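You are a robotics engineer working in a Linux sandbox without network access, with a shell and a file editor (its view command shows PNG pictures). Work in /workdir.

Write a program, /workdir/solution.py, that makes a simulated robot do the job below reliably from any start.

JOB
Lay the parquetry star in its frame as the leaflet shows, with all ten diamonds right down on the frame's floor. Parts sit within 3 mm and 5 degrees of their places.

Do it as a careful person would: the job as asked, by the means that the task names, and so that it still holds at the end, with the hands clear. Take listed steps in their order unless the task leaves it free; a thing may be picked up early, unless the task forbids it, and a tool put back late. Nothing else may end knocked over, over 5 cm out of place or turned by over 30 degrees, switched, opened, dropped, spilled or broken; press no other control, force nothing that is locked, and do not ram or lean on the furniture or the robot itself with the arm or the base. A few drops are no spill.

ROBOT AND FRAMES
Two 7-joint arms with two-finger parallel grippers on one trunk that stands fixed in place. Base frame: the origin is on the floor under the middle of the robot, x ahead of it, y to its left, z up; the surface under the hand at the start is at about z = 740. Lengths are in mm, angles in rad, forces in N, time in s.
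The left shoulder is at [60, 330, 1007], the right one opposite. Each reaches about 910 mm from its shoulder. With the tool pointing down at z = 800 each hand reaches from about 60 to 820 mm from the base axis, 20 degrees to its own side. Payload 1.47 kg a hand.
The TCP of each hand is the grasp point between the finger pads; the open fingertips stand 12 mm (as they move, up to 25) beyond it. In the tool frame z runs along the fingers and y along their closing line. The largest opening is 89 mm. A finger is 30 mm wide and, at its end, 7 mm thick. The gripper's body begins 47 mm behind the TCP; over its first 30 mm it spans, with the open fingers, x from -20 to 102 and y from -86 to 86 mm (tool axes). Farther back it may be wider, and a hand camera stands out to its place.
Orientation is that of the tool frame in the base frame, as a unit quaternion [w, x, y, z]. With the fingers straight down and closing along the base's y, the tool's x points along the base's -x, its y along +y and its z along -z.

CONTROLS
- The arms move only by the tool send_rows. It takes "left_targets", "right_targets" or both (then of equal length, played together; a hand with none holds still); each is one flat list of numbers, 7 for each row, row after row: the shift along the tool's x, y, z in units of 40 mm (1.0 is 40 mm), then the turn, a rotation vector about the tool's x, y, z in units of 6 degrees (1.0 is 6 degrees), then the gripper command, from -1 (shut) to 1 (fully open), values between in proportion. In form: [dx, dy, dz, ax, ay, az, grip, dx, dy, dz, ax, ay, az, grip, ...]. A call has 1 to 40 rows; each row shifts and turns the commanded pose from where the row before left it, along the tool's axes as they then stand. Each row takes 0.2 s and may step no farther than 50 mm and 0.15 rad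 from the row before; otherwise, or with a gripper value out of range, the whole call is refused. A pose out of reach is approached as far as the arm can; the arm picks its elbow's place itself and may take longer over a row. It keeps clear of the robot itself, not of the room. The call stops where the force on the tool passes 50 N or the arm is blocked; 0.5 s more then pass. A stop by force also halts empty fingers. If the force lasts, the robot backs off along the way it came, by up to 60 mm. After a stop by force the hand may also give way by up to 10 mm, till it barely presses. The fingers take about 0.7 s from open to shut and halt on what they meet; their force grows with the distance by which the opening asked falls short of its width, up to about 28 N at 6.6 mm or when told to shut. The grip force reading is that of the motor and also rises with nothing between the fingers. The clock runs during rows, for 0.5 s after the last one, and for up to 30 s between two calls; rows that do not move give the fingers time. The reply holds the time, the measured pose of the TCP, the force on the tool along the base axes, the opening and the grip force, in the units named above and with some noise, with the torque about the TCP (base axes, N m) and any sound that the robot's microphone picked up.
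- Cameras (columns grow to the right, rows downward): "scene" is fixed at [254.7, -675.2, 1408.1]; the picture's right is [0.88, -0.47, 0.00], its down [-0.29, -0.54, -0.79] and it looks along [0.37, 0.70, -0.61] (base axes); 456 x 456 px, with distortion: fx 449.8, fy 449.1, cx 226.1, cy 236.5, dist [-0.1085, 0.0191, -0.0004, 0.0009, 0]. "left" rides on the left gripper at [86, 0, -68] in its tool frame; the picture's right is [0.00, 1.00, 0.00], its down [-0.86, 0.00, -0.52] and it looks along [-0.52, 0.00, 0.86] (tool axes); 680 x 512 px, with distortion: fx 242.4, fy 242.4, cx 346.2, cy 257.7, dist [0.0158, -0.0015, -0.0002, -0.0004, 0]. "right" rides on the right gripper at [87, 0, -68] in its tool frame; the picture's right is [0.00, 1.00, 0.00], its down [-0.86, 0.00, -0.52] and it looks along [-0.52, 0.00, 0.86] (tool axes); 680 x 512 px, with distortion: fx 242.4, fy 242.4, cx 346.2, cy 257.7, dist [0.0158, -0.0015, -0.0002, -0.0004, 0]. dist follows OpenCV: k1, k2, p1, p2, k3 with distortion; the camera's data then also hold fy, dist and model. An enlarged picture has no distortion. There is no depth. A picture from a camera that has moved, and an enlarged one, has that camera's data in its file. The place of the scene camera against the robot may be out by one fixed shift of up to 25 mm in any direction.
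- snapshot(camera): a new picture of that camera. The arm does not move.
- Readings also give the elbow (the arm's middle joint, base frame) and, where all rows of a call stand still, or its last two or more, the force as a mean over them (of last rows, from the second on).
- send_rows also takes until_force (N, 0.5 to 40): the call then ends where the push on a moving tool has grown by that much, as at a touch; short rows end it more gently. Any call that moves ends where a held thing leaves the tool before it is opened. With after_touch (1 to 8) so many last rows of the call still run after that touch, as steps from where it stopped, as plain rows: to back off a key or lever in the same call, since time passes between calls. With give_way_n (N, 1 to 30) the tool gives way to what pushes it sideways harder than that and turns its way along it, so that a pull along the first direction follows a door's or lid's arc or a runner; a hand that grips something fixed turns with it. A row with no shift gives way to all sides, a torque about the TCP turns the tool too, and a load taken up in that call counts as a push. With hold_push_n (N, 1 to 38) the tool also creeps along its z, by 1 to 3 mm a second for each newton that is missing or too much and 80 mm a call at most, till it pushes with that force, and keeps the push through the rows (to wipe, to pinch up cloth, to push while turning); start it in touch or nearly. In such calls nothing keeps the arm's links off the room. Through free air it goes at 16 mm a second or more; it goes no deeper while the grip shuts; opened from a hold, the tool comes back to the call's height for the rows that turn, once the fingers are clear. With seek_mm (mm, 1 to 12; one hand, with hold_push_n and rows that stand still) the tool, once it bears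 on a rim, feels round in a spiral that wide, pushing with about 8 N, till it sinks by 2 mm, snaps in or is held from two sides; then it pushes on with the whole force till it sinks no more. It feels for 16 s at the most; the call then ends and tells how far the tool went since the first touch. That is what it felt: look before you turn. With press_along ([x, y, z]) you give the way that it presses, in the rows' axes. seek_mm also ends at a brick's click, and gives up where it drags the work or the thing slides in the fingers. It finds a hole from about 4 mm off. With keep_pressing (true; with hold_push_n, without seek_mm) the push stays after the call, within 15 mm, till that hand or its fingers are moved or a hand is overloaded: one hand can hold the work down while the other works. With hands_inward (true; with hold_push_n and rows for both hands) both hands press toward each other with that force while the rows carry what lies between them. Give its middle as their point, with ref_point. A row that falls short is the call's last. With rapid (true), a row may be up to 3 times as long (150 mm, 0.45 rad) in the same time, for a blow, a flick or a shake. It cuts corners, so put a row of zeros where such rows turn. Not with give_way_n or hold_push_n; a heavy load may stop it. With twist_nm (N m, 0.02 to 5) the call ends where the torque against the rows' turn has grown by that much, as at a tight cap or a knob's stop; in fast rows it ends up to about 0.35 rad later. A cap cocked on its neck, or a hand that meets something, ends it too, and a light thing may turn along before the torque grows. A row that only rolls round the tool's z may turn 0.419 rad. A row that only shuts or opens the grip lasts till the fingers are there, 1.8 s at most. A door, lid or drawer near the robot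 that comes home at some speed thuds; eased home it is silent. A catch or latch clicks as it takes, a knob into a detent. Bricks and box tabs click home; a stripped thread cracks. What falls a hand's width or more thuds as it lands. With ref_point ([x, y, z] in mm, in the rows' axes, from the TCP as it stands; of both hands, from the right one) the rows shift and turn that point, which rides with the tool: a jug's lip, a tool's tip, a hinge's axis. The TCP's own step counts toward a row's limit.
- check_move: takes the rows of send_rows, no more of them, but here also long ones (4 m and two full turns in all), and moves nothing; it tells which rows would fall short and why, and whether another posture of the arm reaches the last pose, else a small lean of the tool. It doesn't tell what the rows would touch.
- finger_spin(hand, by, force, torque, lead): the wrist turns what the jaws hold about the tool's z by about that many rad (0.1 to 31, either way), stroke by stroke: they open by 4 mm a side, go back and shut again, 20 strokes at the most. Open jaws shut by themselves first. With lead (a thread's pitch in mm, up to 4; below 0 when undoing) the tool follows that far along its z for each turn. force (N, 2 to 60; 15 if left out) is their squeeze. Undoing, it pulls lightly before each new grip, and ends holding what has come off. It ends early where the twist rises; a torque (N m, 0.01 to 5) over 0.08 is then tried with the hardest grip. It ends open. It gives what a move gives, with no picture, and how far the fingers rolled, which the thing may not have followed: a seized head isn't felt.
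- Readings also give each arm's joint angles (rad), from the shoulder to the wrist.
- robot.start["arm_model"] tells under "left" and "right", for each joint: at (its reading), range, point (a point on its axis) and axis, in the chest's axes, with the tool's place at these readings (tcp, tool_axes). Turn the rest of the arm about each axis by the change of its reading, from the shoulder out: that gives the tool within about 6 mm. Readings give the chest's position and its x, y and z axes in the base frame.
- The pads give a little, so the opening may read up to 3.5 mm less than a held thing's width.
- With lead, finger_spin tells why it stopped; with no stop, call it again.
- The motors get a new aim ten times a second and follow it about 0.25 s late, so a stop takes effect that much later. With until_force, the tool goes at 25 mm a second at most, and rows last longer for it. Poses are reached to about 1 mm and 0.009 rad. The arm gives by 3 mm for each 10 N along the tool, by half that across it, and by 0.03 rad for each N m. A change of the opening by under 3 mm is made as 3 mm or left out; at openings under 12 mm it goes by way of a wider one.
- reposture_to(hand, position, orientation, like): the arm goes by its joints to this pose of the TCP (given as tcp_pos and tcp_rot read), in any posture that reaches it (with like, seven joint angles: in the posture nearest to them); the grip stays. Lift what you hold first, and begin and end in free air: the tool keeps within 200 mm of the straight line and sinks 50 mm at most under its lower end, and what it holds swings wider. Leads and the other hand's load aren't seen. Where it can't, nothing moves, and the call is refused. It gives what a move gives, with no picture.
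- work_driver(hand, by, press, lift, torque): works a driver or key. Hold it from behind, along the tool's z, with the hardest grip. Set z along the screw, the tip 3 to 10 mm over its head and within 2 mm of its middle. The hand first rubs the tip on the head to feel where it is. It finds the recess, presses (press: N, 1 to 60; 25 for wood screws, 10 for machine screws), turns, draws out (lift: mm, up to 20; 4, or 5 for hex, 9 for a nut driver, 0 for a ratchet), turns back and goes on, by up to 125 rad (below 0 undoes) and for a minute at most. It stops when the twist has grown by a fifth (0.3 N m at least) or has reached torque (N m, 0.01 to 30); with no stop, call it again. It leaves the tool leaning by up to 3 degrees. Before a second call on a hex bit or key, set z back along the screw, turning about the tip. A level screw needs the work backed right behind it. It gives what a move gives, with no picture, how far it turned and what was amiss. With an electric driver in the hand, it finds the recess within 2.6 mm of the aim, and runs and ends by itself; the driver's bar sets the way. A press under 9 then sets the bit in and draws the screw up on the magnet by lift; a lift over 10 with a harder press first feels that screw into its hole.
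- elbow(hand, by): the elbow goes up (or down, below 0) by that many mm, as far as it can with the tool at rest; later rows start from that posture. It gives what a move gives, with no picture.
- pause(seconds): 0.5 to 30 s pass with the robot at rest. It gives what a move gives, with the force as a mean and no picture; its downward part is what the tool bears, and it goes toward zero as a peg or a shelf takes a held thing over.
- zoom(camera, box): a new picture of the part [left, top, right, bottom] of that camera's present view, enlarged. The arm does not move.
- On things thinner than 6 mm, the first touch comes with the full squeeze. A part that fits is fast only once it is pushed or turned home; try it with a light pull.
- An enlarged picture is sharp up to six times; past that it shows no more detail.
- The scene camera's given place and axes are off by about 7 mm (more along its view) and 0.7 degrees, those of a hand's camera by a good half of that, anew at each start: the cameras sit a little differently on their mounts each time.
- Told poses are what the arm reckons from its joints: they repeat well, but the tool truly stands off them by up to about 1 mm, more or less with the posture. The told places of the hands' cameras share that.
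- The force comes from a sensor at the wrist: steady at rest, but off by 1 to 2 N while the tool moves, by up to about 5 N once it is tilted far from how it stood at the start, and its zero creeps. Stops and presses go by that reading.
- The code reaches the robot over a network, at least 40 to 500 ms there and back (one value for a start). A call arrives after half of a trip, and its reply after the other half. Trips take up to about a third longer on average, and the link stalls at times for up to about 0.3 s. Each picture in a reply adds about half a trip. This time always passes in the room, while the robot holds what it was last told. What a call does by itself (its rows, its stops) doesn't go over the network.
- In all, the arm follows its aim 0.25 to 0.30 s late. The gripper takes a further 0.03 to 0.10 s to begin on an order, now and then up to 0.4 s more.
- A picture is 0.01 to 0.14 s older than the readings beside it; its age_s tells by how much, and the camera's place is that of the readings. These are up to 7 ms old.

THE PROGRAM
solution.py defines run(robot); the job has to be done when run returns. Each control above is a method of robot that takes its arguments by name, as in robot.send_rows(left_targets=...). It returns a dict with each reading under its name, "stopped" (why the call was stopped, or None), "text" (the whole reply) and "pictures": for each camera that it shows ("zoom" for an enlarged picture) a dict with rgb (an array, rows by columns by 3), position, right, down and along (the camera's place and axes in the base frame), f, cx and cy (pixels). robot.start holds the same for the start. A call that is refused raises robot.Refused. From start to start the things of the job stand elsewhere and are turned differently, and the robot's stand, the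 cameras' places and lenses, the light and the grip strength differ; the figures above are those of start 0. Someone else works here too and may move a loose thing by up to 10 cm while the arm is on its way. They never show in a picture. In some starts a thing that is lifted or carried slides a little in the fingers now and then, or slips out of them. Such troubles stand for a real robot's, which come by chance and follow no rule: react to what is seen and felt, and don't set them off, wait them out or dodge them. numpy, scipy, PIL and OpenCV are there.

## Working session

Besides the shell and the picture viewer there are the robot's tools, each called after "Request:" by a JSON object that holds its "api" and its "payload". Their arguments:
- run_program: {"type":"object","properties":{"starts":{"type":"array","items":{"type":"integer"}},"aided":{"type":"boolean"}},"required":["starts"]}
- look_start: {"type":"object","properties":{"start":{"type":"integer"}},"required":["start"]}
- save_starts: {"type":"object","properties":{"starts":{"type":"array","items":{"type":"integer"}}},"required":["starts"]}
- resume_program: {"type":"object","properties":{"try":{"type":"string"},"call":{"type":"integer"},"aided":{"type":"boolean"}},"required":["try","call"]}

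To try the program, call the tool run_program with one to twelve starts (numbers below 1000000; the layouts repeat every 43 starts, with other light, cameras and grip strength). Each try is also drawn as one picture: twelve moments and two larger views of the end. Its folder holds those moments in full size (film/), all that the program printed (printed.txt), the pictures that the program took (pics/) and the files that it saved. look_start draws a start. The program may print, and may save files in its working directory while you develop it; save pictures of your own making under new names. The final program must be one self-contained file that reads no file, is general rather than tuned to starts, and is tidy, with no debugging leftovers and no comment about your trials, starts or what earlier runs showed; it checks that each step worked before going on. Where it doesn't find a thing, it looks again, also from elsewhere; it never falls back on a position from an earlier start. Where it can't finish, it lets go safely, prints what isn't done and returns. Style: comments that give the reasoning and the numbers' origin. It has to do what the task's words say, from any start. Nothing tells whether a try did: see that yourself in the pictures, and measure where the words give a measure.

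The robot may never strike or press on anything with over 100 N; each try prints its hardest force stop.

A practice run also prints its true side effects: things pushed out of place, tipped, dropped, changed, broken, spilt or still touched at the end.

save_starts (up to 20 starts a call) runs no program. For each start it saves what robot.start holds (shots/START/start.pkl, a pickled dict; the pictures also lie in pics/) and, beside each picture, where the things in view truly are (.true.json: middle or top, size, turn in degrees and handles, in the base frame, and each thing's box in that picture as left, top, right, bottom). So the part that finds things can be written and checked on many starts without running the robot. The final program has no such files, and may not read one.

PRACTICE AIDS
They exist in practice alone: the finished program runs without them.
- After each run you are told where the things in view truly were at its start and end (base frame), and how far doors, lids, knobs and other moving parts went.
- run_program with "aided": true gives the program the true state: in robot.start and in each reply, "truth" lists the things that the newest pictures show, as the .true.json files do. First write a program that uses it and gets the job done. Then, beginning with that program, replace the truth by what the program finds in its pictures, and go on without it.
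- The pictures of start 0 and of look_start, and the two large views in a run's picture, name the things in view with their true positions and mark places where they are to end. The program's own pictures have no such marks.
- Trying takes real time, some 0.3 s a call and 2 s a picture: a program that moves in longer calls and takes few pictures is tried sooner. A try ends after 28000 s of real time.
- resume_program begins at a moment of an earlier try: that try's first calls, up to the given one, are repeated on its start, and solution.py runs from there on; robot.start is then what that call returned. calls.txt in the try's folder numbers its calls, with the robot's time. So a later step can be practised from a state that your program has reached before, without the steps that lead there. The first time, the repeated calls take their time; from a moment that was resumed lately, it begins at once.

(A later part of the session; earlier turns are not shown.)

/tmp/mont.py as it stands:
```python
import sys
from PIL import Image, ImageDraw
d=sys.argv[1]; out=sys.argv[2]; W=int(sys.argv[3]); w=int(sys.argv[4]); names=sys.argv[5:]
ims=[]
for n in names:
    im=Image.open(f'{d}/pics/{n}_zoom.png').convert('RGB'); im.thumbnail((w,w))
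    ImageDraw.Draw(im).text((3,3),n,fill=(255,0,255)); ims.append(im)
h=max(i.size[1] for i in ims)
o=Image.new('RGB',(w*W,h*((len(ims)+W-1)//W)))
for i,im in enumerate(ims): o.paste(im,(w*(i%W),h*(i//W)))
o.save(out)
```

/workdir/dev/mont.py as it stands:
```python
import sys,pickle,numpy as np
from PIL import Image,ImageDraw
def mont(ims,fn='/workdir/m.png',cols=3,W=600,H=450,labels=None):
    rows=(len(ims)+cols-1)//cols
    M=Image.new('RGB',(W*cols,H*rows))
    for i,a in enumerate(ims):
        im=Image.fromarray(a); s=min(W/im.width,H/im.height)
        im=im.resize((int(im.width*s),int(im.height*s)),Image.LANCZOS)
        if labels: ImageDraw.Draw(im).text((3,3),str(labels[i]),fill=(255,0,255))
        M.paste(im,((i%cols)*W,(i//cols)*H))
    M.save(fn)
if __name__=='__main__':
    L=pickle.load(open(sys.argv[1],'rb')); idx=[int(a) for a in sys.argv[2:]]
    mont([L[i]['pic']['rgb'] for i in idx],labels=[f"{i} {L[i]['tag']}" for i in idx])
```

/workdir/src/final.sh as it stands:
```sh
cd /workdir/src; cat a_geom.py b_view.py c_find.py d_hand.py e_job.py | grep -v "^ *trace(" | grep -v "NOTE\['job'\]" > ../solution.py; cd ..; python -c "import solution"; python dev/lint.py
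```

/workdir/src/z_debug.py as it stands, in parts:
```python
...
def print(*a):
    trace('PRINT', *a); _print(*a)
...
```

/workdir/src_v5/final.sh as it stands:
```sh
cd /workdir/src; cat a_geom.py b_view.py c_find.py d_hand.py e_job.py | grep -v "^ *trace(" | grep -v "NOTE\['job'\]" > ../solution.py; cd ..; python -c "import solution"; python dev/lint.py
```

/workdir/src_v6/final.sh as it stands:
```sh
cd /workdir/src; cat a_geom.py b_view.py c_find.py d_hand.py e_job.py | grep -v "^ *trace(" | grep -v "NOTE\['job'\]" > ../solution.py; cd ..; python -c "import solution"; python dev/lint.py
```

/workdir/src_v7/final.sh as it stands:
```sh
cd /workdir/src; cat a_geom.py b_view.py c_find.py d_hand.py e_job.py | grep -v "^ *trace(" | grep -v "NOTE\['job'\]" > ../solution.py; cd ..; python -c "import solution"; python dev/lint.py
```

Request:
{"api": "resume_program", "payload": {"try": "048_start2456", "call": 247}}

```text
start 2456: the program ran to its end; ended at 461 s after 4 calls; force stops 0; side effects: star slim is still touched; picture: runs/053_start2456/film.png
truly, at the start (base frame, mm): broad diamond middle [510.0, 183.0, 750.0], turned -89.0 degrees; broad diamond middle [492.0, 294.0, 750.0], turned -99.0 degrees; broad diamond middle [620.0, 223.0, 750.0], turned -90.0 degrees; broad diamond middle [720.0, 180.0, 750.0], turned -99.0 degrees; broad diamond middle [720.0, 268.0, 750.0], turned -89.0 degrees; slim diamond middle [469.0, -157.0, 750.0], turned -92.0 degrees; slim diamond middle [437.0, -321.0, 750.0], turned -43.0 degrees; slim diamond middle [654.0, -232.0, 750.0], turned -89.0 degrees; slim diamond middle [691.0, -149.0, 750.0], turned -87.0 degrees; slim diamond middle [677.0, -287.0, 750.0], turned 100.0 degrees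; lower drawer side middle [570.0, -630.0, 755.0], turned -90.0 degrees; drawer front middle [535.0, -415.0, 808.0], turned 0.0 degrees; brass finial middle [488.0, 540.0, 895.0], turned -180.0 degrees; divider middle [595.0, -415.0, 800.0], turned 0.0 degrees; divider middle [645.0, -415.0, 800.0], turned 0.0 degrees; drawer back middle [695.0, -415.0, 808.0], turned 0.0 degrees
truly, at the end (base frame, mm): broad diamond middle [626.0, 0.0, 761.0], turned -91.0 degrees; broad diamond middle [553.0, 25.0, 761.0], turned -127.0 degrees; broad diamond middle [599.0, 38.0, 761.0], turned -20.0 degrees; broad diamond middle [551.0, -23.0, 761.0], turned -54.0 degrees; broad diamond middle [596.0, -39.0, 761.0], turned 18.0 degrees; slim diamond middle [524.0, -206.0, 750.0], turned -90.0 degrees; slim diamond middle [437.0, -321.0, 750.0], turned -43.0 degrees; slim diamond middle [377.0, -62.0, 750.0], turned 89.0 degrees; slim diamond middle [340.0, -350.0, 981.0], turned -102.0 degrees; slim diamond middle [677.0, -287.0, 750.0], turned 100.0 degrees; brass finial middle [488.0, 540.0, 895.0], turned -180.0 degrees; drawer front middle [535.0, -415.0, 808.0], turned 0.0 degrees; spindle middle [534.0, 540.0, 816.0], turned -180.0 degrees; top rail middle [600.0, 540.0, 868.0], turned 180.0 degrees; spindle middle [578.0, 540.0, 816.0], turned 180.0 degrees; slotted block middle [620.0, -415.0, 755.0], turned 0.0 degrees
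[[0.941, -0.976, -0.691, 2.466, -0.555, 1.536, -2.093], [3.061, -1.454, -1.571, 1.072, -1.47, 1.623, -1.047]]
[[0.941, -0.976, -0.691, 2.466, -0.555, 1.536, -2.093], [0.253, -0.717, -0.25, 2.508, -0.166, 1.335, -2.515]] [ 3.40800000e+02 -3.50000000e+02  1.01010000e+03 -3.01283529e+01
  5.95423692e-02 -2.21223432e-01]
```

```bash
cd /workdir && sh src/final.sh && md5sum solution.py && grep -n "trace\|NOTE\|INJECT\|open(" solution.py; diff final_candidate.py solution.py; python - <<'EOF'
import os,re,random
used={int(m.group(1)) for d in os.listdir('runs') for m in [re.search(r'start(\d+)',d)] if m}|{int(d) for d in os.listdir('shots') if d.isdigit()}
random.seed(11); L=list(range(43)); random.shuffle(L); out=[]
for l in L:
    while True:
        s=l+43*random.randrange(250,2300)
        if s not in used: break
    out.append(s)
for i in range(0,43,11): print(out[i:i+11])
open('dev/final_starts2.txt','w').write(str(out))
EOF
cat > dev/verify.py <<'EOF'
"""Checks pasted end truth: python dev/verify.py < text"""
EOF
```

```text
1654 lines
6b3aac2a6ec491b751a69f0ab40b5294  solution.py
10a11
> from contextlib import suppress
707a709,711
> # A diamond is held by asking for this much less than its width, a little more than the 6.6 mm that the task gives for
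> # a full grip.  Should it slip, the fingers then go on by only 4 mm each; shutting, they would shove it and the frame.
> SQUEEZE = 8.0
734a739
>         self.joints = reply[self.name + '_joint angles']
759c764
<         poses, gap = self.steps(path, step), self.gap
---
>         poses = self.steps(path, step)
767c772
<             if self.held and self.gap < gap - 6:
---
>             if self.held and self.gap < self.opening + SQUEEZE / 2:
939a945,949
>     def follow_frame(self, frame):
>         """Notes a new place of the frame; the laid diamonds have gone along with it."""
>         way, self.frame = frame @ inv(self.frame), frame
>         self.laid = {number: Piece(kind, way @ T) for number, (kind, T) in self.laid.items()}
> 
961a972,981
>     def unwind(self):
>         """An arm picks its elbow's place itself, and over many moves its first joint can wind up to its stop at 3 rad.
>         Well over half way there, the arm goes back to its home posture; if that is refused, it works on as it is."""
>         for hand in self.hands:
>             if abs(hand.joints[0]) > 1.8:
>                 self.use(hand)
>                 self.park()
>                 with suppress(hand.robot.Refused):
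>                     hand.go_home()
> 
1128c1148,1149
<             self.frame = self.frame if moved is None else moved
---
>             if moved is not None:
>                 self.follow_frame(moved)
1131c1152
<             self.frame = frame
---
>             self.follow_frame(frame)
1316c1337
<         hand.grip(0.0)
---
>         hand.grip(grip.width - SQUEEZE)
1421a1443,1444
>         # Another one may lie there, and a doubtful sighting of a fallen diamond have made up the count.
>         self.loose = [piece for piece in self.loose if tilt_of(piece.T) < 2]
1578a1602
>         near = hand.calibrated and self.last_seen is not None and norm(self.last_seen - self.frame[:2, 3]) < 150
1583c1607
<         if hand.calibrated and self.last_seen is not None and norm(self.last_seen - self.frame[:2, 3]) < 150:
---
>         if near:
1595a1620
>                 self.unwind()
[98781, 11555, 25729, 91297, 59751, 82427, 25404, 55488, 66270, 51183, 61659]
[15976, 23094, 29777, 81296, 29740, 61979, 78819, 22494, 13750, 10872, 48351]
[47688, 19972, 93547, 76866, 80728, 84669, 23611, 45718, 58279, 70053, 26099]
[65562, 69354, 13427, 82959, 31556, 34475, 54179, 28538, 12677, 21313]
```

Request:
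{"api": "run_program", "payload": {"starts": [98781,11555,25729,91297,59751,82427,25404,55488,66270,51183,61659]}}

```text
start 98781: the program ran to its end; ended at 551 s after 324 calls; force stops 0; side effects: none; picture: runs/054_start98781/film.png
truly, at the start (base frame, mm): broad diamond middle [568.0, 281.0, 750.0], turned -89.0 degrees; broad diamond middle [467.0, 289.0, 750.0], turned -89.0 degrees; broad diamond middle [671.0, 338.0, 750.0], turned -99.0 degrees; broad diamond middle [772.0, 275.0, 750.0], turned -96.0 degrees; broad diamond middle [688.0, 451.0, 750.0], turned -70.0 degrees; slim diamond middle [504.0, -87.0, 750.0], turned -57.0 degrees; slim diamond middle [651.0, -218.0, 750.0], turned -105.0 degrees; slim diamond middle [661.0, -96.0, 750.0], turned -106.0 degrees; slim diamond middle [770.0, -80.0, 750.0], turned -99.0 degrees; slim diamond middle [767.0, -196.0, 750.0], turned -82.0 degrees; lower drawer side middle [620.0, -530.0, 755.0], turned -90.0 degrees; ten-sided frame middle [635.0, 100.0, 752.0], turned -90.0 degrees; drawer front middle [585.0, -315.0, 808.0], turned 0.0 degrees; divider middle [645.0, -315.0, 800.0], turned 0.0 degrees; brass finial middle [538.0, 640.0, 895.0], turned -180.0 degrees
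truly, at the end (base frame, mm): broad diamond middle [676.0, 100.0, 761.0], turned -90.0 degrees; broad diamond middle [603.0, 76.0, 761.0], turned 126.0 degrees; broad diamond middle [604.0, 124.0, 761.0], turned -126.0 degrees; broad diamond middle [648.0, 61.0, 761.0], turned 18.0 degrees; broad diamond middle [649.0, 139.0, 761.0], turned -18.0 degrees; slim diamond middle [689.0, 138.0, 761.0], turned -144.0 degrees; slim diamond middle [689.0, 62.0, 761.0], turned 144.0 degrees; slim diamond middle [615.0, 162.0, 761.0], turned -72.0 degrees; slim diamond middle [615.0, 38.0, 761.0], turned -108.0 degrees; slim diamond middle [570.0, 100.0, 761.0], turned 180.0 degrees; drawer front middle [585.0, -315.0, 808.0], turned 0.0 degrees; brass finial middle [538.0, 640.0, 895.0], turned -180.0 degrees; divider middle [645.0, -315.0, 800.0], turned 0.0 degrees; divider middle [695.0, -315.0, 800.0], turned 0.0 degrees; lower drawer side middle [620.0, -530.0, 755.0], turned -90.0 degrees; slotted block middle [670.0, -315.0, 755.0], turned 0.0 degrees
Trying again: the diamond slipped out of the fingers
The star is laid.

start 11555: the program ran to its end; ended at 547 s after 324 calls; force stops 0; side effects: none; picture: runs/054_start11555/film.png
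truly, at the start (base frame, mm): broad diamond middle [498.0, 195.0, 750.0], turned -94.0 degrees; broad diamond middle [529.0, 303.0, 750.0], turned -87.0 degrees; broad diamond middle [613.0, 201.0, 750.0], turned -100.0 degrees; broad diamond middle [717.0, 194.0, 750.0], turned -92.0 degrees; broad diamond middle [661.0, 289.0, 750.0], turned -94.0 degrees; slim diamond middle [503.0, -203.0, 750.0], turned -74.0 degrees; slim diamond middle [608.0, -291.0, 750.0], turned -117.0 degrees; slim diamond middle [625.0, -228.0, 750.0], turned -86.0 degrees; slim diamond middle [676.0, -161.0, 750.0], turned -81.0 degrees; slim diamond middle [720.0, -275.0, 750.0], turned -83.0 degrees; drawer front middle [535.0, -415.0, 808.0], turned 0.0 degrees; ten-sided frame middle [585.0, 0.0, 752.0], turned -90.0 degrees; divider middle [595.0, -415.0, 800.0], turned 0.0 degrees; brass finial middle [488.0, 540.0, 895.0], turned -180.0 degrees; divider middle [645.0, -415.0, 800.0], turned 0.0 degrees; slotted block middle [620.0, -415.0, 755.0], turned 0.0 degrees
truly, at the end (base frame, mm): broad diamond middle [626.0, 0.0, 761.0], turned -90.0 degrees; broad diamond middle [597.0, 38.0, 761.0], turned -18.0 degrees; broad diamond middle [552.0, 24.0, 761.0], turned -126.0 degrees; broad diamond middle [598.0, -39.0, 761.0], turned 18.0 degrees; broad diamond middle [553.0, -23.0, 761.0], turned -54.0 degrees; slim diamond middle [520.0, 0.0, 761.0], turned 0.0 degrees; slim diamond middle [639.0, 38.0, 761.0], turned -144.0 degrees; slim diamond middle [566.0, 63.0, 761.0], turned -72.0 degrees; slim diamond middle [639.0, -38.0, 761.0], turned -36.0 degrees; slim diamond middle [565.0, -62.0, 761.0], turned -108.0 degrees; brass finial middle [488.0, 540.0, 895.0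], turned -180.0 degrees; drawer front middle [535.0, -415.0, 808.0], turned 0.0 degrees; spindle middle [534.0, 540.0, 816.0], turned -180.0 degrees; divider middle [595.0, -415.0, 800.0], turned 0.0 degrees; top rail middle [600.0, 540.0, 868.0], turned 180.0 degrees; spindle middle [578.0, 540.0, 816.0], turned 180.0 degrees
Trying again: the fingers did not close on the sides of the diamond
Trying again: the diamond slipped out of the fingers
The star is laid.

start 25729: the program ran to its end; ended at 562 s after 324 calls; force stops 0; side effects: none; picture: runs/054_start25729/film.png
truly, at the start (base frame, mm): broad diamond middle [577.0, 221.0, 750.0], turned -89.0 degrees; broad diamond middle [508.0, 312.0, 750.0], turned -85.0 degrees; broad diamond middle [622.0, 309.0, 750.0], turned -72.0 degrees; broad diamond middle [779.0, 223.0, 750.0], turned -98.0 degrees; broad diamond middle [771.0, 322.0, 750.0], turned -77.0 degrees; slim diamond middle [488.0, -95.0, 750.0], turned -113.0 degrees; slim diamond middle [475.0, -215.0, 750.0], turned -171.0 degrees; slim diamond middle [656.0, -176.0, 750.0], turned -91.0 degrees; slim diamond middle [743.0, -106.0, 750.0], turned -93.0 degrees; slim diamond middle [669.0, -282.0, 750.0], turned -92.0 degrees; ten-sided frame middle [635.0, 50.0, 752.0], turned -90.0 degrees; brass finial middle [538.0, 590.0, 895.0], turned -180.0 degrees
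truly, at the end (base frame, mm): broad diamond middle [675.0, 50.0, 761.0], turned -90.0 degrees; broad diamond middle [603.0, 74.0, 761.0], turned -126.0 degrees; broad diamond middle [648.0, 88.0, 761.0], turned -18.0 degrees; broad diamond middle [603.0, 27.0, 761.0], turned -54.0 degrees; broad diamond middle [648.0, 11.0, 761.0], turned 18.0 degrees; slim diamond middle [615.0, 112.0, 761.0], turned -72.0 degrees; slim diamond middle [688.0, 88.0, 761.0], turned -144.0 degrees; slim diamond middle [569.0, 49.0, 761.0], turned 0.0 degrees; slim diamond middle [614.0, -12.0, 761.0], turned -108.0 degrees; slim diamond middle [688.0, 11.0, 761.0], turned -36.0 degrees; drawer front middle [585.0, -365.0, 808.0], turned 0.0 degrees; brass finial middle [538.0, 590.0, 895.0], turned -180.0 degrees; divider middle [645.0, -365.0, 800.0], turned 0.0 degrees; spindle middle [584.0, 590.0, 816.0], turned -180.0 degrees; divider middle [695.0, -365.0, 800.0], turned 0.0 degrees; top rail middle [650.0, 590.0, 868.0], turned 180.0 degrees
The star is laid.

start 91297: the program ran to its end; ended at 524 s after 321 calls; force stops 0; side effects: none; picture: runs/054_start91297/film.png
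truly, at the start (base frame, mm): broad diamond middle [491.0, 132.0, 750.0], turned -82.0 degrees; broad diamond middle [461.0, 226.0, 750.0], turned -71.0 degrees; broad diamond middle [617.0, 161.0, 750.0], turned -85.0 degrees; broad diamond middle [718.0, 140.0, 750.0], turned -96.0 degrees; broad diamond middle [642.0, 286.0, 750.0], turned -99.0 degrees; slim diamond middle [511.0, -240.0, 750.0], turned -87.0 degrees; slim diamond middle [452.0, -340.0, 750.0], turned -108.0 degrees; slim diamond middle [625.0, -278.0, 750.0], turned -86.0 degrees; slim diamond middle [679.0, -220.0, 750.0], turned -99.0 degrees; slim diamond middle [682.0, -384.0, 750.0], turned -85.0 degrees; ten-sided frame middle [585.0, -50.0, 752.0], turned -90.0 degrees; drawer front middle [535.0, -465.0, 808.0], turned 0.0 degrees; brass finial middle [488.0, 490.0, 895.0], turned -180.0 degrees; divider middle [595.0, -465.0, 800.0], turned 0.0 degrees; divider middle [645.0, -465.0, 800.0], turned 0.0 degrees
truly, at the end (base frame, mm): broad diamond middle [626.0, -49.0, 761.0], turned -90.0 degrees; broad diamond middle [598.0, -11.0, 761.0], turned -18.0 degrees; broad diamond middle [552.0, -73.0, 761.0], turned -54.0 degrees; broad diamond middle [598.0, -87.0, 761.0], turned 18.0 degrees; broad diamond middle [553.0, -26.0, 761.0], turned -126.0 degrees; slim diamond middle [519.0, -50.0, 761.0], turned 0.0 degrees; slim diamond middle [638.0, -11.0, 761.0], turned -144.0 degrees; slim diamond middle [565.0, 12.0, 761.0], turned -72.0 degrees; slim diamond middle [565.0, -112.0, 761.0], turned -108.0 degrees; slim diamond middle [638.0, -88.0, 761.0], turned 144.0 degrees; brass finial middle [488.0, 490.0, 895.0], turned -180.0 degrees; spindle middle [534.0, 490.0,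 816.0], turned -180.0 degrees; drawer front middle [535.0, -465.0, 808.0], turned 0.0 degrees; top rail middle [600.0, 490.0, 868.0], turned 180.0 degrees; spindle middle [578.0, 490.0, 816.0], turned 180.0 degrees; divider middle [595.0, -465.0, 800.0], turned 0.0 degrees
Trying again: the fingers did not close on the sides of the diamond
Trying again: no slim diamond can be taken
The star is laid.

start 59751: the program ran to its end; ended at 507 s after 305 calls; force stops 0; side effects: none; picture: runs/054_start59751/film.png
truly, at the start (base frame, mm): broad diamond middle [500.0, 186.0, 750.0], turned -75.0 degrees; broad diamond middle [500.0, 311.0, 750.0], turned -116.0 degrees; broad diamond middle [611.0, 197.0, 750.0], turned -88.0 degrees; broad diamond middle [720.0, 177.0, 750.0], turned -104.0 degrees; broad diamond middle [618.0, 330.0, 750.0], turned -84.0 degrees; slim diamond middle [457.0, -201.0, 750.0], turned -77.0 degrees; slim diamond middle [440.0, -292.0, 750.0], turned -130.0 degrees; slim diamond middle [597.0, -167.0, 750.0], turned -73.0 degrees; slim diamond middle [603.0, -262.0, 750.0], turned -113.0 degrees; slim diamond middle [718.0, -316.0, 750.0], turned 62.0 degrees; brass finial middle [488.0, 540.0, 895.0], turned -180.0 degrees; spindle middle [534.0, 540.0, 816.0], turned -180.0 degrees; top rail middle [600.0, 540.0, 868.0], turned 180.0 degrees; ten-sided frame middle [585.0, 0.0, 752.0], turned -90.0 degrees; spindle middle [578.0, 540.0, 816.0], turned 180.0 degrees; drawer front middle [535.0, -415.0, 808.0], turned 0.0 degrees
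truly, at the end (base frame, mm): broad diamond middle [626.0, 0.0, 761.0], turned -90.0 degrees; broad diamond middle [553.0, -23.0, 761.0], turned 126.0 degrees; broad diamond middle [598.0, 38.0, 761.0], turned -18.0 degrees; broad diamond middle [598.0, -38.0, 761.0], turned 18.0 degrees; broad diamond middle [553.0, 24.0, 761.0], turned -126.0 degrees; slim diamond middle [638.0, 38.0, 761.0], turned -144.0 degrees; slim diamond middle [520.0, 0.0, 761.0], turned -180.0 degrees; slim diamond middle [566.0, 62.0, 761.0], turned -72.0 degrees; slim diamond middle [565.0, -62.0, 761.0], turned -108.0 degrees; slim diamond middle [638.0, -39.0, 761.0], turned -36.0 degrees; brass finial middle [488.0, 540.0, 895.0], turned -180.0 degrees; drawer front middle [535.0, -415.0, 808.0], turned 0.0 degrees; spindle middle [534.0, 540.0, 816.0], turned -180.0 degrees; divider middle [595.0, -415.0, 800.0], turned 0.0 degrees; top rail middle [600.0, 540.0, 868.0], turned 180.0 degrees; spindle middle [578.0, 540.0, 816.0], turned 180.0 degrees
The star is laid.

start 82427: the program ran to its end; ended at 582 s after 334 calls; force stops 0; side effects: none; picture: runs/054_start82427/film.png
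truly, at the start (base frame, mm): broad diamond middle [513.0, 71.0, 750.0], turned -75.0 degrees; broad diamond middle [455.0, 161.0, 750.0], turned -80.0 degrees; broad diamond middle [611.0, 164.0, 750.0], turned -74.0 degrees; broad diamond middle [723.0, 88.0, 750.0], turned -101.0 degrees; broad diamond middle [721.0, 201.0, 750.0], turned -80.0 degrees; slim diamond middle [455.0, -281.0, 750.0], turned -92.0 degrees; slim diamond middle [493.0, -400.0, 750.0], turned -64.0 degrees; slim diamond middle [601.0, -288.0, 750.0], turned -48.0 degrees; slim diamond middle [710.0, -264.0, 750.0], turned -90.0 degrees; slim diamond middle [685.0, -371.0, 750.0], turned -83.0 degrees; brass finial middle [488.0, 440.0, 895.0], turned -180.0 degrees; ten-sided frame middle [585.0, -100.0, 752.0], turned -90.0 degrees; spindle middle [534.0, 440.0, 816.0], turned -180.0 degrees; top rail middle [600.0, 440.0, 868.0], turned 180.0 degrees; spindle middle [578.0, 440.0, 816.0], turned 180.0 degrees; spindle middle [622.0, 440.0, 816.0], turned 180.0 degrees
truly, at the end (base frame, mm): broad diamond middle [625.0, -100.0, 761.0], turned -90.0 degrees; broad diamond middle [598.0, -62.0, 761.0], turned -18.0 degrees; broad diamond middle [553.0, -77.0, 761.0], turned -126.0 degrees; broad diamond middle [552.0, -124.0, 761.0], turned -54.0 degrees; broad diamond middle [598.0, -138.0, 761.0], turned 18.0 degrees; slim diamond middle [638.0, -62.0, 761.0], turned -144.0 degrees; slim diamond middle [565.0, -162.0, 761.0], turned -108.0 degrees; slim diamond middle [565.0, -39.0, 761.0], turned -72.0 degrees; slim diamond middle [520.0, -100.0, 761.0], turned 180.0 degrees; slim diamond middle [638.0, -138.0, 761.0], turned 144.0 degrees; spindle middle [534.0, 440.0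, 816.0], turned -180.0 degrees; top rail middle [600.0, 440.0, 868.0], turned 180.0 degrees; spindle middle [578.0, 440.0, 816.0], turned 180.0 degrees; drawer front middle [535.0, -515.0, 808.0], turned 0.0 degrees; spindle middle [622.0, 440.0, 816.0], turned 180.0 degrees; gallery base middle [600.0, 440.0, 816.0], turned -180.0 degrees
The star is laid.

start 25404: the program ran to its end; ended at 609 s after 333 calls; force stops 0; side effects: none; picture: runs/054_start25404/film.png
truly, at the start (base frame, mm): broad diamond middle [425.0, 172.0, 750.0], turned -70.0 degrees; broad diamond middle [463.0, 301.0, 750.0], turned -91.0 degrees; broad diamond middle [620.0, 236.0, 750.0], turned -99.0 degrees; broad diamond middle [720.0, 180.0, 750.0], turned -99.0 degrees; broad diamond middle [631.0, 326.0, 750.0], turned -105.0 degrees; slim diamond middle [501.0, -202.0, 750.0], turned -65.0 degrees; slim diamond middle [588.0, -312.0, 750.0], turned -106.0 degrees; slim diamond middle [615.0, -225.0, 750.0], turned -92.0 degrees; slim diamond middle [712.0, -175.0, 750.0], turned -92.0 degrees; slim diamond middle [715.0, -308.0, 750.0], turned -70.0 degrees; drawer front middle [535.0, -415.0, 808.0], turned 0.0 degrees; ten-sided frame middle [585.0, 0.0, 752.0], turned -90.0 degrees; divider middle [595.0, -415.0, 800.0], turned 0.0 degrees; brass finial middle [488.0, 540.0, 895.0], turned -180.0 degrees; divider middle [645.0, -415.0, 800.0], turned 0.0 degrees; slotted block middle [620.0, -415.0, 755.0], turned 0.0 degrees
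truly, at the end (base frame, mm): broad diamond middle [625.0, 0.0, 761.0], turned -90.0 degrees; broad diamond middle [598.0, 38.0, 761.0], turned -18.0 degrees; broad diamond middle [552.0, -24.0, 761.0], turned -54.0 degrees; broad diamond middle [597.0, -38.0, 761.0], turned 18.0 degrees; broad diamond middle [553.0, 23.0, 761.0], turned -126.0 degrees; slim diamond middle [638.0, 38.0, 761.0], turned -144.0 degrees; slim diamond middle [565.0, -63.0, 761.0], turned -108.0 degrees; slim diamond middle [566.0, 62.0, 761.0], turned -72.0 degrees; slim diamond middle [520.0, 0.0, 761.0], turned 180.0 degrees; slim diamond middle [637.0, -39.0, 761.0], turned -36.0 degrees; brass finial middle [488.0, 540.0, 895.0], turned -180.0 degrees; drawer front middle [535.0, -415.0, 808.0], turned 0.0 degrees; divider middle [595.0, -415.0, 800.0], turned 0.0 degrees; spindle middle [534.0, 540.0, 816.0], turned -180.0 degrees; top rail middle [600.0, 540.0, 868.0], turned 180.0 degrees; spindle middle [578.0, 540.0, 816.0], turned 180.0 degrees
Trying again: the fingers did not close on the sides of the diamond
The star is laid.

start 55488: the program ran to its end; ended at 567 s after 314 calls; force stops 0; side effects: none; picture: runs/054_start55488/film.png
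truly, at the start (base frame, mm): broad diamond middle [530.0, 230.0, 750.0], turned -82.0 degrees; broad diamond middle [398.0, 304.0, 750.0], turned 131.0 degrees; broad diamond middle [598.0, 326.0, 750.0], turned -108.0 degrees; broad diamond middle [692.0, 234.0, 750.0], turned -89.0 degrees; broad diamond middle [718.0, 357.0, 750.0], turned -82.0 degrees; slim diamond middle [438.0, -130.0, 750.0], turned -45.0 degrees; slim diamond middle [582.0, -261.0, 750.0], turned 97.0 degrees; slim diamond middle [616.0, -117.0, 750.0], turned -85.0 degrees; slim diamond middle [720.0, -130.0, 750.0], turned -99.0 degrees; slim diamond middle [705.0, -228.0, 750.0], turned -85.0 degrees; drawer front middle [535.0, -365.0, 808.0], turned 0.0 degrees; brass finial middle [488.0, 590.0, 895.0], turned -180.0 degrees; divider middle [595.0, -365.0, 800.0], turned 0.0 degrees; ten-sided frame middle [585.0, 50.0, 752.0], turned -90.0 degrees; divider middle [645.0, -365.0, 800.0], turned 0.0 degrees; slotted block middle [620.0, -365.0, 755.0], turned 0.0 degrees
truly, at the end (base frame, mm): broad diamond middle [598.0, 88.0, 761.0], turned -18.0 degrees; broad diamond middle [552.0, 27.0, 761.0], turned 126.0 degrees; broad diamond middle [553.0, 74.0, 761.0], turned -126.0 degrees; broad diamond middle [625.0, 50.0, 761.0], turned -90.0 degrees; broad diamond middle [597.0, 12.0, 761.0], turned -162.0 degrees; slim diamond middle [638.0, 88.0, 761.0], turned 36.0 degrees; slim diamond middle [638.0, 12.0, 761.0], turned -37.0 degrees; slim diamond middle [565.0, 112.0, 761.0], turned -72.0 degrees; slim diamond middle [565.0, -12.0, 761.0], turned -108.0 degrees; slim diamond middle [520.0, 50.0, 761.0], turned 180.0 degrees; drawer front middle [535.0, -365.0, 808.0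], turned 0.0 degrees; brass finial middle [488.0, 590.0, 895.0], turned -180.0 degrees; divider middle [595.0, -365.0, 800.0], turned 0.0 degrees; spindle middle [534.0, 590.0, 816.0], turned -180.0 degrees; divider middle [645.0, -365.0, 800.0], turned 0.0 degrees; slotted block middle [620.0, -365.0, 755.0], turned 0.0 degrees
Trying again: the fingers did not close on the sides of the diamond
The star is laid.

start 66270: the program ran to its end; ended at 731 s after 373 calls; force stops 0; side effects: none; picture: runs/054_start66270/film.png
truly, at the start (base frame, mm): broad diamond middle [558.0, 127.0, 750.0], turned -78.0 degrees; broad diamond middle [569.0, 245.0, 750.0], turned -104.0 degrees; broad diamond middle [663.0, 154.0, 750.0], turned -81.0 degrees; broad diamond middle [770.0, 130.0, 750.0], turned -99.0 degrees; broad diamond middle [720.0, 255.0, 750.0], turned -99.0 degrees; slim diamond middle [571.0, -216.0, 750.0], turned -69.0 degrees; slim diamond middle [516.0, -327.0, 750.0], turned 168.0 degrees; slim diamond middle [633.0, -291.0, 750.0], turned -89.0 degrees; slim diamond middle [705.0, -222.0, 750.0], turned -108.0 degrees; slim diamond middle [749.0, -368.0, 750.0], turned 54.0 degrees; brass finial middle [538.0, 490.0, 895.0], turned -180.0 degrees; drawer front middle [585.0, -465.0, 808.0], turned 0.0 degrees; lower drawer side middle [620.0, -680.0, 755.0], turned -90.0 degrees; divider middle [645.0, -465.0, 800.0], turned 0.0 degrees; spindle middle [584.0, 490.0, 816.0], turned -180.0 degrees; top rail middle [650.0, 490.0, 868.0], turned 180.0 degrees
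truly, at the end (base frame, mm): broad diamond middle [675.0, -49.0, 761.0], turned -89.0 degrees; broad diamond middle [603.0, -73.0, 761.0], turned -54.0 degrees; broad diamond middle [648.0, -11.0, 761.0], turned -18.0 degrees; broad diamond middle [648.0, -89.0, 761.0], turned -162.0 degrees; broad diamond middle [603.0, -26.0, 761.0], turned -126.0 degrees; slim diamond middle [615.0, 13.0, 761.0], turned -72.0 degrees; slim diamond middle [688.0, -11.0, 761.0], turned -144.0 degrees; slim diamond middle [689.0, -88.0, 761.0], turned -36.0 degrees; slim diamond middle [570.0, -49.0, 761.0], turned -180.0 degrees; slim diamond middle [615.0, -112.0, 761.0], turned 72.0 degrees; brass finial middle [538.0, 490.0, 895.0], turned -180.0 degrees; spindle middle [584.0, 490.0, 816.0], turned -180.0 degrees; drawer front middle [585.0, -465.0, 808.0], turned 0.0 degrees; top rail middle [650.0, 490.0, 868.0], turned 180.0 degrees; spindle middle [628.0, 490.0, 816.0], turned 180.0 degrees; divider middle [645.0, -465.0, 800.0], turned 0.0 degrees
Trying again: the diamond slipped out of the fingers
Trying again: the diamond slipped out of the fingers
Trying again: the diamond slipped out of the fingers
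The star is laid.

start 51183: the program ran to its end; ended at 569 s after 329 calls; force stops 0; side effects: none; picture: runs/054_start51183/film.png
truly, at the start (base frame, mm): broad diamond middle [506.0, 172.0, 750.0], turned -82.0 degrees; broad diamond middle [466.0, 303.0, 750.0], turned -105.0 degrees; broad diamond middle [594.0, 281.0, 750.0], turned -102.0 degrees; broad diamond middle [712.0, 168.0, 750.0], turned 171.0 degrees; broad diamond middle [715.0, 286.0, 750.0], turned -107.0 degrees; slim diamond middle [506.0, -183.0, 750.0], turned -87.0 degrees; slim diamond middle [393.0, -165.0, 750.0], turned -55.0 degrees; slim diamond middle [489.0, -259.0, 750.0], turned -116.0 degrees; slim diamond middle [642.0, -195.0, 750.0], turned -112.0 degrees; slim diamond middle [711.0, -331.0, 750.0], turned -86.0 degrees; brass finial middle [488.0, 540.0, 895.0], turned -180.0 degrees; top rail middle [600.0, 540.0, 868.0], turned 180.0 degrees; spindle middle [534.0, 540.0, 816.0], turned -180.0 degrees; spindle middle [578.0, 540.0, 816.0], turned 180.0 degrees; spindle middle [622.0, 540.0, 816.0], turned 180.0 degrees; brass finial middle [712.0, 540.0, 895.0], turned -180.0 degrees
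truly, at the end (base frame, mm): broad diamond middle [625.0, 1.0, 761.0], turned -90.0 degrees; broad diamond middle [552.0, 24.0, 761.0], turned -126.0 degrees; broad diamond middle [597.0, 39.0, 761.0], turned -18.0 degrees; broad diamond middle [596.0, -38.0, 761.0], turned -162.0 degrees; broad diamond middle [552.0, -23.0, 761.0], turned -54.0 degrees; slim diamond middle [638.0, 39.0, 761.0], turned -144.0 degrees; slim diamond middle [565.0, -62.0, 761.0], turned 72.0 degrees; slim diamond middle [520.0, 0.0, 761.0], turned 180.0 degrees; slim diamond middle [565.0, 63.0, 761.0], turned -72.0 degrees; slim diamond middle [638.0, -38.0, 761.0], turned -36.0 degrees; brass finial middle [488.0, 540.0, 895.0], turned -180.0 degrees; drawer front middle [535.0, -415.0, 808.0], turned 0.0 degrees; spindle middle [534.0, 540.0, 816.0], turned -180.0 degrees; divider middle [595.0, -415.0, 800.0], turned 0.0 degrees; top rail middle [600.0, 540.0, 868.0], turned 180.0 degrees; spindle middle [578.0, 540.0, 816.0], turned 180.0 degrees
The star is laid.

start 61659: the program ran to its end; ended at 517 s after 293 calls; force stops 0; side effects: none; picture: runs/054_start61659/film.png
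truly, at the start (base frame, mm): broad diamond middle [523.0, 219.0, 750.0], turned -76.0 degrees; broad diamond middle [540.0, 353.0, 750.0], turned -94.0 degrees; broad diamond middle [656.0, 263.0, 750.0], turned -97.0 degrees; broad diamond middle [762.0, 234.0, 750.0], turned -85.0 degrees; broad diamond middle [734.0, 347.0, 750.0], turned -94.0 degrees; slim diamond middle [565.0, -145.0, 750.0], turned -77.0 degrees; slim diamond middle [554.0, -250.0, 750.0], turned -86.0 degrees; slim diamond middle [689.0, -179.0, 750.0], turned -88.0 degrees; slim diamond middle [749.0, -125.0, 750.0], turned -81.0 degrees; slim diamond middle [749.0, -244.0, 750.0], turned -81.0 degrees; lower drawer side middle [620.0, -580.0, 755.0], turned -90.0 degrees; drawer front middle [585.0, -365.0, 808.0], turned 0.0 degrees; divider middle [645.0, -365.0, 800.0], turned 0.0 degrees; divider middle [695.0, -365.0, 800.0], turned 0.0 degrees; slotted block middle [670.0, -365.0, 755.0], turned 0.0 degrees; brass finial middle [538.0, 590.0, 895.0], turned -180.0 degrees
truly, at the end (base frame, mm): broad diamond middle [648.0, 89.0, 761.0], turned -18.0 degrees; broad diamond middle [603.0, 74.0, 761.0], turned -126.0 degrees; broad diamond middle [675.0, 51.0, 761.0], turned -90.0 degrees; broad diamond middle [647.0, 12.0, 761.0], turned 18.0 degrees; broad diamond middle [602.0, 26.0, 761.0], turned -54.0 degrees; slim diamond middle [689.0, 88.0, 761.0], turned -144.0 degrees; slim diamond middle [614.0, -12.0, 761.0], turned -108.0 degrees; slim diamond middle [570.0, 51.0, 761.0], turned 0.0 degrees; slim diamond middle [615.0, 113.0, 761.0], turned -72.0 degrees; slim diamond middle [687.0, 11.0, 761.0], turned 144.0 degrees; drawer front middle [585.0, -365.0, 808.0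], turned 0.0 degrees; brass finial middle [538.0, 590.0, 895.0], turned -180.0 degrees; divider middle [645.0, -365.0, 800.0], turned 0.0 degrees; spindle middle [584.0, 590.0, 816.0], turned -180.0 degrees; divider middle [695.0, -365.0, 800.0], turned 0.0 degrees; top rail middle [650.0, 590.0, 868.0], turned 180.0 degrees
The star is laid.
```

```bash
cd /workdir && md5sum solution.py && cp solution.py final_candidate.py && ls runs/054_start91297/pics/*_zoom.png | sed 's/.*\///; s/_zoom.png//' | tr '\n' ' '; python /tmp/mont.py runs/054_start91297 /tmp/m1.png 6 280 $(ls runs/054_start91297/pics/*_zoom.png | sed 's/.*\///; s/_zoom.png//' | tail -n 24)
```

```text
6b3aac2a6ec491b751a69f0ab40b5294  solution.py
005 013 015 017 023 032 035 037 040 044 052 069 072 082 098 103 111 130 133 141 145 154 172 175 182 198 202 211 230 233 239 258 261 269 287 290 296 313 315 319 325 328 336 354 364 
```

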